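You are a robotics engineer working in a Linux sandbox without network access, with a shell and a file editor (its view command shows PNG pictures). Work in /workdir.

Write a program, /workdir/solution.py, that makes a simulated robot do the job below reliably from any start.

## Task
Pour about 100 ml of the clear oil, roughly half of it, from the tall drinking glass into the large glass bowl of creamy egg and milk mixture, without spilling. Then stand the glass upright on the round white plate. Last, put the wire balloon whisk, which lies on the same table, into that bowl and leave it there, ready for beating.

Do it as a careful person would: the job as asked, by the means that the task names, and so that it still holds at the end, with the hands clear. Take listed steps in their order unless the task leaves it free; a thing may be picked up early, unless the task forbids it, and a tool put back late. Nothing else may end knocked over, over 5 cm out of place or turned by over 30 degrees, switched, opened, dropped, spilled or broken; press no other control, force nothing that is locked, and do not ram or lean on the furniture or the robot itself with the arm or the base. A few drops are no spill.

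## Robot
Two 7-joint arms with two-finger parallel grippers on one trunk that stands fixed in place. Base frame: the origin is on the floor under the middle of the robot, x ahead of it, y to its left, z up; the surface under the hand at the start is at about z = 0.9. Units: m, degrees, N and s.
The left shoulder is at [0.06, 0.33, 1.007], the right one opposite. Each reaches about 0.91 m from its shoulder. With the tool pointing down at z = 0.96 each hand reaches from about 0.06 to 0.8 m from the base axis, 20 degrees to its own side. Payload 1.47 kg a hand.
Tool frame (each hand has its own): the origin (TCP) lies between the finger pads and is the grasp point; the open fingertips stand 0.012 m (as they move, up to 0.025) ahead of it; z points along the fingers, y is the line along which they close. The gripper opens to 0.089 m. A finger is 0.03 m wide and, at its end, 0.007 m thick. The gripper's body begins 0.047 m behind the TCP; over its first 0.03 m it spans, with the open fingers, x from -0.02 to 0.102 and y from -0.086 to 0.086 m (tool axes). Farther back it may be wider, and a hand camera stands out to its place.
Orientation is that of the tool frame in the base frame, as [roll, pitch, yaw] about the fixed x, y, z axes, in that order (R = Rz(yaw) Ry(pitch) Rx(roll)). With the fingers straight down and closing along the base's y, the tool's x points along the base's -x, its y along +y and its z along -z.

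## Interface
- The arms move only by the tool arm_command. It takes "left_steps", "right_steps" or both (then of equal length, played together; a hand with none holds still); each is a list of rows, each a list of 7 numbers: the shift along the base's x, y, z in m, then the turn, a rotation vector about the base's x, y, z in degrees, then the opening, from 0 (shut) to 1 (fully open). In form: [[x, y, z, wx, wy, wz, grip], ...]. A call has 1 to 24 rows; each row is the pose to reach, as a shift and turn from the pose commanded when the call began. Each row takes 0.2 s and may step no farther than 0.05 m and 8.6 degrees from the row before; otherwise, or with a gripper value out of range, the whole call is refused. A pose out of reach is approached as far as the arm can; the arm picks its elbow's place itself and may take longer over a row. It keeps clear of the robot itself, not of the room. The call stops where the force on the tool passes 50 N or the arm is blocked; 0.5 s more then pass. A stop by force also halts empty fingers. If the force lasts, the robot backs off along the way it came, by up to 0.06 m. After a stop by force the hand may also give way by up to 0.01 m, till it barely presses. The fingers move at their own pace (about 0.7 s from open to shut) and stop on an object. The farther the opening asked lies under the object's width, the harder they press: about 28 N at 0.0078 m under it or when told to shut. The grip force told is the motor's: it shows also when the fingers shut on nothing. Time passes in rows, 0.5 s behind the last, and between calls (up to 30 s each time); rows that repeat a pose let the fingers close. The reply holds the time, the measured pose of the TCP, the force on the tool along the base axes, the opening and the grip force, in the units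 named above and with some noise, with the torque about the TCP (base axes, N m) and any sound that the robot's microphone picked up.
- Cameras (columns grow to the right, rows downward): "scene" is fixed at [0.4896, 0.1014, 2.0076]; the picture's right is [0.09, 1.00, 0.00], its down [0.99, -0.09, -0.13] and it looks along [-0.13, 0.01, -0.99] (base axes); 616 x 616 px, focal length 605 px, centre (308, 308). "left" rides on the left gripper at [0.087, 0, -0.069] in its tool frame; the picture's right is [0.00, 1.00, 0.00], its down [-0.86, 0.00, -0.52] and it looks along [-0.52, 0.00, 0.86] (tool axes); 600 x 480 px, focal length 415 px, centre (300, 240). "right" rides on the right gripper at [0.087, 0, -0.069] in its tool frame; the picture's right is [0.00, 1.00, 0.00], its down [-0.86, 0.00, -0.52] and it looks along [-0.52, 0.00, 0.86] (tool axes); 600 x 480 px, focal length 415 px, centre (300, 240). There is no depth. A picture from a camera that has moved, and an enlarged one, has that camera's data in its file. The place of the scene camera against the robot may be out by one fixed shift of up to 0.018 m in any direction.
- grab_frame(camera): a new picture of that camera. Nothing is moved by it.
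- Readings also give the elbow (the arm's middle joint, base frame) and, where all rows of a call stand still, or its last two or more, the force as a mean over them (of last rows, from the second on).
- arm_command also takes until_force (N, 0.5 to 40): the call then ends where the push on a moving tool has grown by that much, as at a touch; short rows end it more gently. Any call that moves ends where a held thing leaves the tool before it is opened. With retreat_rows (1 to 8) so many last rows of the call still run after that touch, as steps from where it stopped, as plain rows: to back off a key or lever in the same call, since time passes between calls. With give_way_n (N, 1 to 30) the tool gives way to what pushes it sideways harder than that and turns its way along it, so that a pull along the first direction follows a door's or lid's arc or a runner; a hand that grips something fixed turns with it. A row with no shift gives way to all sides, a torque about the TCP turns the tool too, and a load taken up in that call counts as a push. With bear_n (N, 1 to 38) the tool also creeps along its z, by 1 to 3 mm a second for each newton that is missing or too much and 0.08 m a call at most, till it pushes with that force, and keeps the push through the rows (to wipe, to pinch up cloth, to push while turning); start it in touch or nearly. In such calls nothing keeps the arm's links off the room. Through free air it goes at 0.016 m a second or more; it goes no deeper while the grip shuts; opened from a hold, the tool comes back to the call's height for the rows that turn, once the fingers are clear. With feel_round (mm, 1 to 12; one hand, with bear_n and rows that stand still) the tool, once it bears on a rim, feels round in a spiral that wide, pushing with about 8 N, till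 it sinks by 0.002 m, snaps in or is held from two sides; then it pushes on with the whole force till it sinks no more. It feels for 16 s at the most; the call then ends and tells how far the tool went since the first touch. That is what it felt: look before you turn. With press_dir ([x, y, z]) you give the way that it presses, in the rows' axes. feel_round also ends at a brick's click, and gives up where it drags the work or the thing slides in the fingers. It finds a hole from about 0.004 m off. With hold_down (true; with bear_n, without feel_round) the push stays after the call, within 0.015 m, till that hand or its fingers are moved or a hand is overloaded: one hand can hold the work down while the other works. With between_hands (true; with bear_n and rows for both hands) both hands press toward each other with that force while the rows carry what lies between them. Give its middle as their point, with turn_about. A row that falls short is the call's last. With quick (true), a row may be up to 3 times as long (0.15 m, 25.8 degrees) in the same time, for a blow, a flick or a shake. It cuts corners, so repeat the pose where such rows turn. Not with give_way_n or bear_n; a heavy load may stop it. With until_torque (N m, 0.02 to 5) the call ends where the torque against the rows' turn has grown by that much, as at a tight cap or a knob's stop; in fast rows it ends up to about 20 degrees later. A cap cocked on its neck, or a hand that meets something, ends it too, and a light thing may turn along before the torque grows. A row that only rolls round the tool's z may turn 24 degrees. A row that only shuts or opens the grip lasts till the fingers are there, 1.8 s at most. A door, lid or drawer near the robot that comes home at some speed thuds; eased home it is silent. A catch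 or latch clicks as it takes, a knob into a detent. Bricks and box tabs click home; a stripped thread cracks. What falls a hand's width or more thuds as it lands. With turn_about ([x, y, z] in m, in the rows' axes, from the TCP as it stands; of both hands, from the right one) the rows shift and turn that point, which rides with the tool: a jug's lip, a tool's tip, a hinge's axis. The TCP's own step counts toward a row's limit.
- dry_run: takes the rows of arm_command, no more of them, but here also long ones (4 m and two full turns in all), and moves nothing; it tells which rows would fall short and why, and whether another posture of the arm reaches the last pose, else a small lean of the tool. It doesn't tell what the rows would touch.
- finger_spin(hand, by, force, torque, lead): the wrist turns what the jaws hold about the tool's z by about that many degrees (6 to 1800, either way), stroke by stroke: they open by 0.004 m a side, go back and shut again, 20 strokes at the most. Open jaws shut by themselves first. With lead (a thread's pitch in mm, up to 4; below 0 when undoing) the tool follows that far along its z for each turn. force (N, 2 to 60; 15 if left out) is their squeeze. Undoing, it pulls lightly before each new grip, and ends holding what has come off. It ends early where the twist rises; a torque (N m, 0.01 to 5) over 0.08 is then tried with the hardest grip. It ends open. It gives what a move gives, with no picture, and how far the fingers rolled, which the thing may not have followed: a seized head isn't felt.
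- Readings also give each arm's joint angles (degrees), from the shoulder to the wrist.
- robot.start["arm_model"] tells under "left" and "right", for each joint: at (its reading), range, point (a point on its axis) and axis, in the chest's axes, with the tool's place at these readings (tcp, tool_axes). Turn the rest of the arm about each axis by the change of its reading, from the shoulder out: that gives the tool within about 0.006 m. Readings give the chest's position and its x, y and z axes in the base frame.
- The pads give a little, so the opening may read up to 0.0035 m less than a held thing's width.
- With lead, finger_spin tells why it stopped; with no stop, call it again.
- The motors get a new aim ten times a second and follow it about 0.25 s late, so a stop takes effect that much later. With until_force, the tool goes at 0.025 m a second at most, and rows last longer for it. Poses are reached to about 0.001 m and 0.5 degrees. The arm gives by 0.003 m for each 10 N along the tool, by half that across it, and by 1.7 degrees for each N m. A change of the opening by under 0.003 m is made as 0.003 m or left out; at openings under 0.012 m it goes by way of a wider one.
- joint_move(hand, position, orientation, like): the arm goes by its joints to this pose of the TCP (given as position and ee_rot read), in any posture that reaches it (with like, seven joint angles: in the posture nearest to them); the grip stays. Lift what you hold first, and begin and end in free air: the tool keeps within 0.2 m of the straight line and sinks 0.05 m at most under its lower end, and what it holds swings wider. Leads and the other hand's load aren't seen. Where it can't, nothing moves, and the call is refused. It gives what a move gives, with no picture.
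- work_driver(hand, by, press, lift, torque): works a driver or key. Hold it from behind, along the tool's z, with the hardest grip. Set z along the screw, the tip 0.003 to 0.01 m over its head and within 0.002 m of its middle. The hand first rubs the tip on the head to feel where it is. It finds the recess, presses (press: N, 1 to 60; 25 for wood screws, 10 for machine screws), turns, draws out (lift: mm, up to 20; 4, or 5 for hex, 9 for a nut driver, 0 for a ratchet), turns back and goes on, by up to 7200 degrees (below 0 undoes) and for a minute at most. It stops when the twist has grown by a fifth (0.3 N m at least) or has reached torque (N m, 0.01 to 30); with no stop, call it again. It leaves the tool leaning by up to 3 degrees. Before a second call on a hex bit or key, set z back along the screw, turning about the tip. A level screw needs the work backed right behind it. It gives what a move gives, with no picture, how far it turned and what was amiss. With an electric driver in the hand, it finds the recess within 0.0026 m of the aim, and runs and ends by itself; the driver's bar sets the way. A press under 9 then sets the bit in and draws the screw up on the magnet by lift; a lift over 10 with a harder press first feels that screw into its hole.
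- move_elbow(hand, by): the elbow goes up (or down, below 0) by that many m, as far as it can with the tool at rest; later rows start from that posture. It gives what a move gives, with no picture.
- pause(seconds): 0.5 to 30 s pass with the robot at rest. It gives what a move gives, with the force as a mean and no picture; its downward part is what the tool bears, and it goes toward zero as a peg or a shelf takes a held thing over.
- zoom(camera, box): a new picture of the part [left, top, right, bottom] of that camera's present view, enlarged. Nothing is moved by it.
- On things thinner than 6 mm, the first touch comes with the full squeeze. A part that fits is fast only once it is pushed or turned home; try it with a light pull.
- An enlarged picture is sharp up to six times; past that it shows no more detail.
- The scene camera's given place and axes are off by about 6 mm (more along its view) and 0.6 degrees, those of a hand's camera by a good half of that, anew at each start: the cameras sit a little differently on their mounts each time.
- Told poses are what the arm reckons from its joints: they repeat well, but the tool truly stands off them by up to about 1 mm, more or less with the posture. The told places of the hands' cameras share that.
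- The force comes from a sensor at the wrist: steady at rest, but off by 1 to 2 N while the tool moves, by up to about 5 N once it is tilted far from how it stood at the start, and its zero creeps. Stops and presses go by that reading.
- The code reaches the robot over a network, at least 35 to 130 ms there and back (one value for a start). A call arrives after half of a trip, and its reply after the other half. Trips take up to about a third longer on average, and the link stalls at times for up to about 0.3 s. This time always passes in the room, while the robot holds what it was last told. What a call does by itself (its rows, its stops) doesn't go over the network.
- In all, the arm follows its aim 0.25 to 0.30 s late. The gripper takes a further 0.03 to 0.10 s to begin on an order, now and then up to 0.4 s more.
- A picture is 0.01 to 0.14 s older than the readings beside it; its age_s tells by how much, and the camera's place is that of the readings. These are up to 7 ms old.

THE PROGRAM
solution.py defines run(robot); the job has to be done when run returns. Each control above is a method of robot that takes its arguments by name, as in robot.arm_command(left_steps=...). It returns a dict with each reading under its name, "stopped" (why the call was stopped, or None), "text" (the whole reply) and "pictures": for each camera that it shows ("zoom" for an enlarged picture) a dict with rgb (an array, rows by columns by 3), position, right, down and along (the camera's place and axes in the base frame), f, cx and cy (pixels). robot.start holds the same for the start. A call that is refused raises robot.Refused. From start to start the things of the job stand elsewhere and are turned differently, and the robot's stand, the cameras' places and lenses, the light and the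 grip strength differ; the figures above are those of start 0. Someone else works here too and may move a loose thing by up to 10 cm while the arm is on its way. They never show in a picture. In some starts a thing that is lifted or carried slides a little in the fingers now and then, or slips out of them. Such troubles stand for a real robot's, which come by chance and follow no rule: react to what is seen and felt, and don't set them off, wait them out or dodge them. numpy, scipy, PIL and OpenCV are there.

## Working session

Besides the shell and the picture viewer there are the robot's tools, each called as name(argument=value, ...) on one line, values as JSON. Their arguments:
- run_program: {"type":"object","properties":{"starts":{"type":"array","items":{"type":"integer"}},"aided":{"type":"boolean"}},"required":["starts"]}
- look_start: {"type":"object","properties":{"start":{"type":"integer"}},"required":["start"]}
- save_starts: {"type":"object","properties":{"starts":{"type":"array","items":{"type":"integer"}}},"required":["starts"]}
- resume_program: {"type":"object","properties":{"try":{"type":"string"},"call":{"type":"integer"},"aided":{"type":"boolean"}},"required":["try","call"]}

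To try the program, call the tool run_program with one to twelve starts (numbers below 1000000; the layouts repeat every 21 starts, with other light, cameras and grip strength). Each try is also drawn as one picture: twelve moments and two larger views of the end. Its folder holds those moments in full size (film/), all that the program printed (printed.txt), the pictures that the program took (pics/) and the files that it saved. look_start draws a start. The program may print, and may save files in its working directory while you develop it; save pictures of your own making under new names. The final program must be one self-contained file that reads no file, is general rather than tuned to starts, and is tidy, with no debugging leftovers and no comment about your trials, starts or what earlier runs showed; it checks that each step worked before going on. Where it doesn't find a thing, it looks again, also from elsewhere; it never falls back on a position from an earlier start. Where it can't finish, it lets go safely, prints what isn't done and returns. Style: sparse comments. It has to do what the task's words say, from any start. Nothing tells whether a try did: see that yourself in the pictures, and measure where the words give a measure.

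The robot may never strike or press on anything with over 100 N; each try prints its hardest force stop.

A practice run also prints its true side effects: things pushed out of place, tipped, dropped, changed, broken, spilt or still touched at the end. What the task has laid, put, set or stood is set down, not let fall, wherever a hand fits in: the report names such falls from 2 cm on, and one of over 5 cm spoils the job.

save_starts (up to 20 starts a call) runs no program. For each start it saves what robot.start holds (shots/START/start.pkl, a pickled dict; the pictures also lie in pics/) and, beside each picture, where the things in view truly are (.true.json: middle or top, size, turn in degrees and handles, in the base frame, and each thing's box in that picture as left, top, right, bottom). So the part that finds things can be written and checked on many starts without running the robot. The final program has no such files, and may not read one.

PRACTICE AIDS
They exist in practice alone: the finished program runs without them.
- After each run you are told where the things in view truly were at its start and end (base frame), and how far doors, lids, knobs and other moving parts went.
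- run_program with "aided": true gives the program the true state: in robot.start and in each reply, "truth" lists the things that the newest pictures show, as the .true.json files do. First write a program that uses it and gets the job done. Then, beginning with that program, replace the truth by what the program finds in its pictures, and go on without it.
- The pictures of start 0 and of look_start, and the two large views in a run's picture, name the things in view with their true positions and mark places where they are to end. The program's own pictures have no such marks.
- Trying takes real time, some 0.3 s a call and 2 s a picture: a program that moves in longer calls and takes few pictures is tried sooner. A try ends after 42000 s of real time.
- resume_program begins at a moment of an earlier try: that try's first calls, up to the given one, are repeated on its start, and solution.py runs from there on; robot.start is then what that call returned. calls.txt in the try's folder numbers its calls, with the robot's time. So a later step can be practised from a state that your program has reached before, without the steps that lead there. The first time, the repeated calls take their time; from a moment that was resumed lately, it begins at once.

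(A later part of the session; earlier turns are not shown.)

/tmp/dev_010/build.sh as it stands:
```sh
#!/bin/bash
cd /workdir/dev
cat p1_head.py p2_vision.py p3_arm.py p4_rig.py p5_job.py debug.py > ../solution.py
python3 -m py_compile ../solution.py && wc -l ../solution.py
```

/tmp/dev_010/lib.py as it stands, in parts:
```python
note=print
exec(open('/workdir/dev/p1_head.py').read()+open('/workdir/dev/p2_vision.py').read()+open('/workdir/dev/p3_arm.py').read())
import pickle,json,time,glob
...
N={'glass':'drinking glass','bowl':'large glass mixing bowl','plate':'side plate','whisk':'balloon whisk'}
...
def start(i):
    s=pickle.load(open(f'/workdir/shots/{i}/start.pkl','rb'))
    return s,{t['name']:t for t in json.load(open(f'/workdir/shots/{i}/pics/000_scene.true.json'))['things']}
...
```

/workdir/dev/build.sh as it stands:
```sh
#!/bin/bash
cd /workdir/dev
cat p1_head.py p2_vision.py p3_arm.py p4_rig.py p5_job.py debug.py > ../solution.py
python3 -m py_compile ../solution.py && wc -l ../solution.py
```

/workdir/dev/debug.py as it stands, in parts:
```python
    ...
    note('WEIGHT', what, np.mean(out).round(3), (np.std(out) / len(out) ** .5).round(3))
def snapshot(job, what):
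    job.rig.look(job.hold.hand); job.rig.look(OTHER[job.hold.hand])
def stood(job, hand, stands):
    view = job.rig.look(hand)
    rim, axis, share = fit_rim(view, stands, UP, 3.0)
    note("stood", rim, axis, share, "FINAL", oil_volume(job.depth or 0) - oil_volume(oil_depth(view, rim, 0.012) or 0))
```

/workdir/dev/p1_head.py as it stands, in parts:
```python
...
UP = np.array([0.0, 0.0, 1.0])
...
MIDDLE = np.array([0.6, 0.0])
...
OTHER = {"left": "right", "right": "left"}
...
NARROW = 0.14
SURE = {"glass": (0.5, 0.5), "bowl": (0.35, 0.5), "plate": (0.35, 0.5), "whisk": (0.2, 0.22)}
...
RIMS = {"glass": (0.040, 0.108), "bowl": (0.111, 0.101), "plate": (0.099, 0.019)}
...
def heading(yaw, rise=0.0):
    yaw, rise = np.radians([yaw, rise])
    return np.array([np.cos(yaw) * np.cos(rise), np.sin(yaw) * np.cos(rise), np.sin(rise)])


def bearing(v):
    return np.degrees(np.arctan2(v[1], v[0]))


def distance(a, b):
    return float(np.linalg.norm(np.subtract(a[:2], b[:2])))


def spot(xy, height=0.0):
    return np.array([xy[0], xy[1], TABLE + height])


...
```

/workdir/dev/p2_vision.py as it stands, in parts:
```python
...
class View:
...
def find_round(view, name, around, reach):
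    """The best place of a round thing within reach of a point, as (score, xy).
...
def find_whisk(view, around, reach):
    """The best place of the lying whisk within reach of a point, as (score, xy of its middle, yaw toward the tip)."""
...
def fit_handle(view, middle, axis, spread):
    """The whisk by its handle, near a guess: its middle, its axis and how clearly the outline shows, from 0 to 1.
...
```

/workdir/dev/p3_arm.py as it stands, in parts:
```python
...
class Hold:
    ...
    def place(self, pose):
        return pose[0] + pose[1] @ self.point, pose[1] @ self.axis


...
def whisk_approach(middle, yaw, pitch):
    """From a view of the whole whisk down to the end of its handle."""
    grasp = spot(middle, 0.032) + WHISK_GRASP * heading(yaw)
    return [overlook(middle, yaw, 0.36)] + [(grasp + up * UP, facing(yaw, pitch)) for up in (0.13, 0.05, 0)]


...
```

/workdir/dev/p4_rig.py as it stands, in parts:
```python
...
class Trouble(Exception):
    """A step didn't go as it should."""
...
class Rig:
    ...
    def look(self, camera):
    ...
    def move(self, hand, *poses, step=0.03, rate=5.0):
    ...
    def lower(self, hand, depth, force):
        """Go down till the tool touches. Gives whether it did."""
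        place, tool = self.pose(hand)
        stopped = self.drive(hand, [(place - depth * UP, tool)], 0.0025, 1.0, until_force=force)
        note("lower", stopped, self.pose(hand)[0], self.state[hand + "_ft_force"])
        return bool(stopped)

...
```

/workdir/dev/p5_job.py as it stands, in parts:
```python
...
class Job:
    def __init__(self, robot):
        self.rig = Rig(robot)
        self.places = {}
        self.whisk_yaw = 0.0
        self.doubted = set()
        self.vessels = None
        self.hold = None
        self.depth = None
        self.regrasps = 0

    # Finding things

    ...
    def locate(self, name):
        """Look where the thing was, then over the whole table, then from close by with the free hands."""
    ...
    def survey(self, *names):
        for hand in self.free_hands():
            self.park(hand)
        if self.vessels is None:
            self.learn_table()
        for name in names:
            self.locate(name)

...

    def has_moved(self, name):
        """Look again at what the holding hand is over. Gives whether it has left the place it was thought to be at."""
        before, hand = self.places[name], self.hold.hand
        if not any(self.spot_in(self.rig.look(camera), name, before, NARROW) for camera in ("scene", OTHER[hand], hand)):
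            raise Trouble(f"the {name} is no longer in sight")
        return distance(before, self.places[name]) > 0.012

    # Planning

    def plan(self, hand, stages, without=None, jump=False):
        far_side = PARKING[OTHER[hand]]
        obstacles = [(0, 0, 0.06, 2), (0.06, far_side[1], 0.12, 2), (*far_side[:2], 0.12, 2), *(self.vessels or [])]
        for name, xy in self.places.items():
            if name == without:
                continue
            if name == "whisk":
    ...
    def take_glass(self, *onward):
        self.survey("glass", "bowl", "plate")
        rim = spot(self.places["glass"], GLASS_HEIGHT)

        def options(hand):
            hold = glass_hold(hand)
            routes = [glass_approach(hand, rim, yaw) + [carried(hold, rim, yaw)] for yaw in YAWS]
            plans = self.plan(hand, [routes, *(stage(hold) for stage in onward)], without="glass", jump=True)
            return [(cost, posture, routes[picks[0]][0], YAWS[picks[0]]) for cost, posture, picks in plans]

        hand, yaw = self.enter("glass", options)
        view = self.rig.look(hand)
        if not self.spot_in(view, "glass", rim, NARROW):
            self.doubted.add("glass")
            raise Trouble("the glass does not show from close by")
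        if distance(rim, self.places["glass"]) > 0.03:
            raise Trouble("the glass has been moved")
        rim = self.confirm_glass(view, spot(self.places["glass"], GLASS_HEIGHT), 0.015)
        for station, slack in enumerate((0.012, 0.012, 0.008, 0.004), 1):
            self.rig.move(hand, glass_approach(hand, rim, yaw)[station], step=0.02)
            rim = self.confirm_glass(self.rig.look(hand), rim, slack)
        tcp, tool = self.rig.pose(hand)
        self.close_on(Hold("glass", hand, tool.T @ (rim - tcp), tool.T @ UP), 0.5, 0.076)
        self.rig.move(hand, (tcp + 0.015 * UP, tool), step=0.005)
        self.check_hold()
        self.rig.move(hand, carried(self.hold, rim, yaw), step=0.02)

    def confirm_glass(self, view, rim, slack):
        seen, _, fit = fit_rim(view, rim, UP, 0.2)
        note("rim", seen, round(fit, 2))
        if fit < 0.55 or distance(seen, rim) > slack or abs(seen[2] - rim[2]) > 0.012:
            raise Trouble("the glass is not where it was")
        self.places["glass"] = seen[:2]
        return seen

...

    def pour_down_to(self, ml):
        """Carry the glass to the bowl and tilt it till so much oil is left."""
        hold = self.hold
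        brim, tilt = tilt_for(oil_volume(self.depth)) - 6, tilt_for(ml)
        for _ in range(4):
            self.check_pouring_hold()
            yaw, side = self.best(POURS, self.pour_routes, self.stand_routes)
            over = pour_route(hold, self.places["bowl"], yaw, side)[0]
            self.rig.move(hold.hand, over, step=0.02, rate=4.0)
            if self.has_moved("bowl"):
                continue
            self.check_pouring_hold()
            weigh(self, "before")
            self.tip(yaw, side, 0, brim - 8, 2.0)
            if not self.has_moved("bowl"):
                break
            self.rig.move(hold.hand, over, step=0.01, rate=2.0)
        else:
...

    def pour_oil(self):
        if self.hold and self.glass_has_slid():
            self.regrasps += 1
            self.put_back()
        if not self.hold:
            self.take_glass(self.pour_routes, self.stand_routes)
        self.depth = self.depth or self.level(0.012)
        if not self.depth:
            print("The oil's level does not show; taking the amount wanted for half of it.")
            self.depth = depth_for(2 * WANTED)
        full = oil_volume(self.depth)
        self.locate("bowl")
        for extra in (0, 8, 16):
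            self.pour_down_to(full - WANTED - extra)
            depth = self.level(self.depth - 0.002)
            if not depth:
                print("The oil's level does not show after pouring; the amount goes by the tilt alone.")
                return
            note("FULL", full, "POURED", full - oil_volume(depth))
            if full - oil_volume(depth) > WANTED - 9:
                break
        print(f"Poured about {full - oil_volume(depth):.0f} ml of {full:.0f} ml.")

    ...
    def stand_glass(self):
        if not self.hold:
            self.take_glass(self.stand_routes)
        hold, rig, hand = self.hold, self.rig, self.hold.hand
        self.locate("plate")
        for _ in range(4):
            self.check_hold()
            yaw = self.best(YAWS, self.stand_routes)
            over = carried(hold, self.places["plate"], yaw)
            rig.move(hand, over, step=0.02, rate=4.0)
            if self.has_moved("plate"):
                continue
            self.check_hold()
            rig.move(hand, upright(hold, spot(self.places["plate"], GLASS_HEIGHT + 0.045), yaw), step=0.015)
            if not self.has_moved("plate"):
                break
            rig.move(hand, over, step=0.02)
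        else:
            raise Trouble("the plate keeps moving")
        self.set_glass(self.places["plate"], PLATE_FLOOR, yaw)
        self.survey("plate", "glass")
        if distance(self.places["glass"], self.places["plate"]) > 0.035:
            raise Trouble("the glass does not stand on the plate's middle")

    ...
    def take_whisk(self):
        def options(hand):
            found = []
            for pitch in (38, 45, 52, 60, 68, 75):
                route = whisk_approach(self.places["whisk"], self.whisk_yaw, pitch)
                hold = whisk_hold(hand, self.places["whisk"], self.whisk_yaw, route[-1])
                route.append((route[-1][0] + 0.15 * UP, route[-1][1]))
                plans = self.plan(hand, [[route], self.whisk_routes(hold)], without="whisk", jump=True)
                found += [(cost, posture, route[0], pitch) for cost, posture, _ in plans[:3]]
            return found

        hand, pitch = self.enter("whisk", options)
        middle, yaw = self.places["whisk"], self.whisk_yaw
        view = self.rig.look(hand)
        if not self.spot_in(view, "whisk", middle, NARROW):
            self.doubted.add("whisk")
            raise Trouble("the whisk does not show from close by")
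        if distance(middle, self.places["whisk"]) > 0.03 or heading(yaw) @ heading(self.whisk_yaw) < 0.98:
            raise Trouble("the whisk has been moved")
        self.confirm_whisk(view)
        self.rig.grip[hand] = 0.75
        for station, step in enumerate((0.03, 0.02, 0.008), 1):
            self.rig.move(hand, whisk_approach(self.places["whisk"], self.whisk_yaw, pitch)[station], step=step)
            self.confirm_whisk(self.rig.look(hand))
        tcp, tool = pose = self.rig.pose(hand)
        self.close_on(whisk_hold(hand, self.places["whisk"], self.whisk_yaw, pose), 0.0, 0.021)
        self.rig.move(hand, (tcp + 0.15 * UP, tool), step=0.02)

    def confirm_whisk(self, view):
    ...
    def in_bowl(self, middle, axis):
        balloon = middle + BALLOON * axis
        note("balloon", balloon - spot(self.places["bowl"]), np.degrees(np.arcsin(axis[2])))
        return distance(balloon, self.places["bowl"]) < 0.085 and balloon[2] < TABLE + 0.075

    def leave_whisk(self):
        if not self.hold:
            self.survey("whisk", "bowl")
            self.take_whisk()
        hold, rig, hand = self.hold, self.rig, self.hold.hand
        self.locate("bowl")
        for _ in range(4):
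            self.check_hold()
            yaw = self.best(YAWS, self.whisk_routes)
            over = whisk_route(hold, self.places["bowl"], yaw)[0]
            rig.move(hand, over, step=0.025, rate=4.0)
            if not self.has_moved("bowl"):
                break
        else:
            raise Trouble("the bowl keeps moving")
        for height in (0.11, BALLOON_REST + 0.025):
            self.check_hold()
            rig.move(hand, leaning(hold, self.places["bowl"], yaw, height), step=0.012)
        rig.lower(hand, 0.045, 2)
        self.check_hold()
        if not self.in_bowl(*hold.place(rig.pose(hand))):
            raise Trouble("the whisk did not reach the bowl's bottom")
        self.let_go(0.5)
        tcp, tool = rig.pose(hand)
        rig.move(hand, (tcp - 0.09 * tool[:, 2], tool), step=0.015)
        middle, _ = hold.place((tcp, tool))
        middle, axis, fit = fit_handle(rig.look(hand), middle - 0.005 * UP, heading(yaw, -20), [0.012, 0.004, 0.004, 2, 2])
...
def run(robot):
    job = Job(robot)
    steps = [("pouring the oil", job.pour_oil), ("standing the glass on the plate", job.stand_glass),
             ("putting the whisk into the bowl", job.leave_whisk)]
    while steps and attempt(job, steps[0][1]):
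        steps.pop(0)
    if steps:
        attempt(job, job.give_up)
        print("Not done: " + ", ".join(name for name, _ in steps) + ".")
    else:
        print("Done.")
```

```bash
cd /workdir/dev; python3 - <<'E'
def sub(f,a,b):
    t=open(f).read(); assert t.count(a)==1,(f,a,t.count(a)); open(f,'w').write(t.replace(a,b))
sub('p3_arm.py','grasp = spot(middle, 0.032)','grasp = spot(middle, 0.03)')
t=open('p2_vision.py').read().rstrip('\n')+'''


def find_leaning_whisk(view, bowl):
    """The best fit for a whisk that rests in the bowl with its handle on the rim, whichever way it points."""
    fits = [fit_handle(view, spot(bowl, 0.091) - 0.037 * heading(yaw), heading(yaw, -20), [0.012, 0.02, 0.003, 8, 2])
            for yaw in range(0, 360, 20)]
    return max(fits, key=lambda fit: fit[2])
'''
open('p2_vision.py','w').write(t)
f='p5_job.py'
t=open(f).read()
a=t.index('    def has_moved(self'); b=t.index('    # Planning')
t=t[:a]+'''    def has_moved(self, name, hand):
        """Look again at a round thing that the hand is near. Gives whether it has left its place."""
        before, best = self.places[name], (0.0, None)
        for camera in ("scene", OTHER[hand], hand):
            if best[0] < 0.55:
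                best = max(best, find_round(self.rig.look(camera), name, before, NARROW), key=lambda seen: seen[0])
                note("again", name, camera, round(best[0], 2), best[1])
        if best[0] < SURE[name][0]:
            raise Trouble(f"the {name} is no longer in sight")
        self.places[name] = best[1]
        return distance(before, best[1]) > 0.015

'''+t[b:]
t=t.replace('self.has_moved("plate")','self.has_moved("plate", hand)')
a=t.index('    def pour_down_to'); b=t.index('    def pour_oil')
t=t[:a]+t[a:b].replace('self.has_moved("bowl")','self.has_moved("bowl", hold.hand)')+t[b:].replace('self.has_moved("bowl")','self.has_moved("bowl", hand)')
open(f,'w').write(t)
sub(f,'''            rim = self.confirm_glass(self.rig.look(hand), rim, slack)
''','''            rim = self.confirm_glass(self.rig.look(hand), rim, slack)
            if station == 1 and self.has_moved("bowl", hand):
                raise Trouble("the bowl has been moved")
''')
sub(f,'rig.lower(hand, 0.045, 2)','rig.lower(hand, 0.03, 2)')
E
cd /workdir; cat > /tmp/t5.py <<'E'
exec(open('/workdir/dev/lib.py').read())
for i in range(0,40,2):
    s,T=start(i); b=np.array(T[N['bowl']]['centre'][:2])
    v=View(s['pictures']['scene']); sc,xy=find_round(v,'bowl',b,0.06)
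    t=time.time(); m,a,f=find_leaning_whisk(v,xy)
    print(i,round(sc,2),m-spot(xy),round(bearing(a)),round(f,2),round(time.time()-t,1))
E
python3 /tmp/t5.py; ls runs/011_start9/film
```

```text
0 0.87 [0.0064 0.058  0.1002] -92 0.33 8.2
2 0.86 [-0.0331  0.0601  0.0997] -99 0.38 8.1
4 0.87 [ 0.0088 -0.0596  0.099 ] 127 0.33 10.0
6 0.86 [-0.0298  0.0667  0.0962] -100 0.39 8.9
8 0.87 [ 0.0226 -0.059   0.0986] 97 0.31 8.5
10 0.89 [-0.0252  0.0728  0.1001] -100 0.37 9.1
12 0.87 [-0.0125  0.0019  0.0793] 62 0.4 9.2
14 0.83 [-0.0028  0.0038  0.0771] 60 0.45 10.5
16 0.83 [-0.0014  0.0038  0.0779] 62 0.49 8.6
18 0.84 [-0.0043  0.0107  0.073 ] 60 0.48 9.0
20 0.84 [-0.0002  0.0599  0.0993] -77 0.38 10.1
22 0.87 [-0.0017  0.0117  0.0746] 60 0.46 10.0
24 0.87 [-0.0131 -0.066   0.0999] 50 0.31 10.5
26 0.88 [-0.0319  0.0682  0.1   ] -98 0.38 10.0
28 0.86 [-0.0218  0.0652  0.0991] -103 0.39 9.8
30 0.84 [ 0.0269 -0.058   0.0968] 65 0.36 9.7
32 0.88 [ 0.0129 -0.0598  0.0969] 74 0.33 9.6
34 0.83 [-0.031  -0.0542  0.0991] 75 0.37 8.6
36 0.86 [-0.0379  0.0608  0.0977] -97 0.37 8.9
38 0.85 [-0.0004  0.0101  0.0751] 61 0.44 9.4
00_0s.png
01_20s.png
02_36s.png
03_59s.png
04_78s.png
05_109s.png
06_133s.png
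07_158s.png
08_169s.png
09_195s.png
10_219s.png
11_246s.png
```

```bash
cd /workdir/dev; python3 - <<'E'
def sub(f,a,b):
    t=open(f).read(); assert t.count(a)==1,(f,a,t.count(a)); open(f,'w').write(t.replace(a,b))
f='p5_job.py'
sub(f,'''    def leave_whisk(self):
        if not self.hold:
            self.survey("whisk", "bowl")
            self.take_whisk()
''','''    def whisk_rests_in_bowl(self):
        bowl = self.places["bowl"]
        score, xy, _ = find_whisk(self.rig.look("scene"), MIDDLE, 0.7)
        note("lying", score, xy)
        if score > 0.3 and distance(xy, bowl) > RIMS["bowl"][0]:
            return False
        fits = (find_leaning_whisk(self.rig.look(camera), bowl) for camera in ("scene", *OTHER))
        return any(fit > 0.55 and self.in_bowl(middle, axis) for middle, axis, fit in fits)

    def leave_whisk(self):
        if not self.hold:
            self.survey("bowl")
            if self.whisk_taken and self.whisk_rests_in_bowl():
                return
            self.locate("whisk")
            self.take_whisk()
''')
sub(f,'''        self.rig.move(hand, (tcp + 0.15 * UP, tool), step=0.02)
''','''        self.whisk_taken = True
        self.rig.move(hand, (tcp + 0.15 * UP, tool), step=0.02)
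''')
sub(f,'''        self.regrasps = 0
''','''        self.regrasps = 0
        self.whisk_taken = False
''')
sub(f,'''        print("Done.")''','''        print("Done.")
        snapshot(job)''')
t=open('debug.py').read()
a=t.index('def snapshot'); b=t.index('def stood')
t=t[:a]+'''def snapshot(job):
    for c in ('scene', 'left', 'right'):
        job.rig.look(c)
'''+t[b:]
open('debug.py','w').write(t)
E
./build.sh
```

```text
1264 ../solution.py
```

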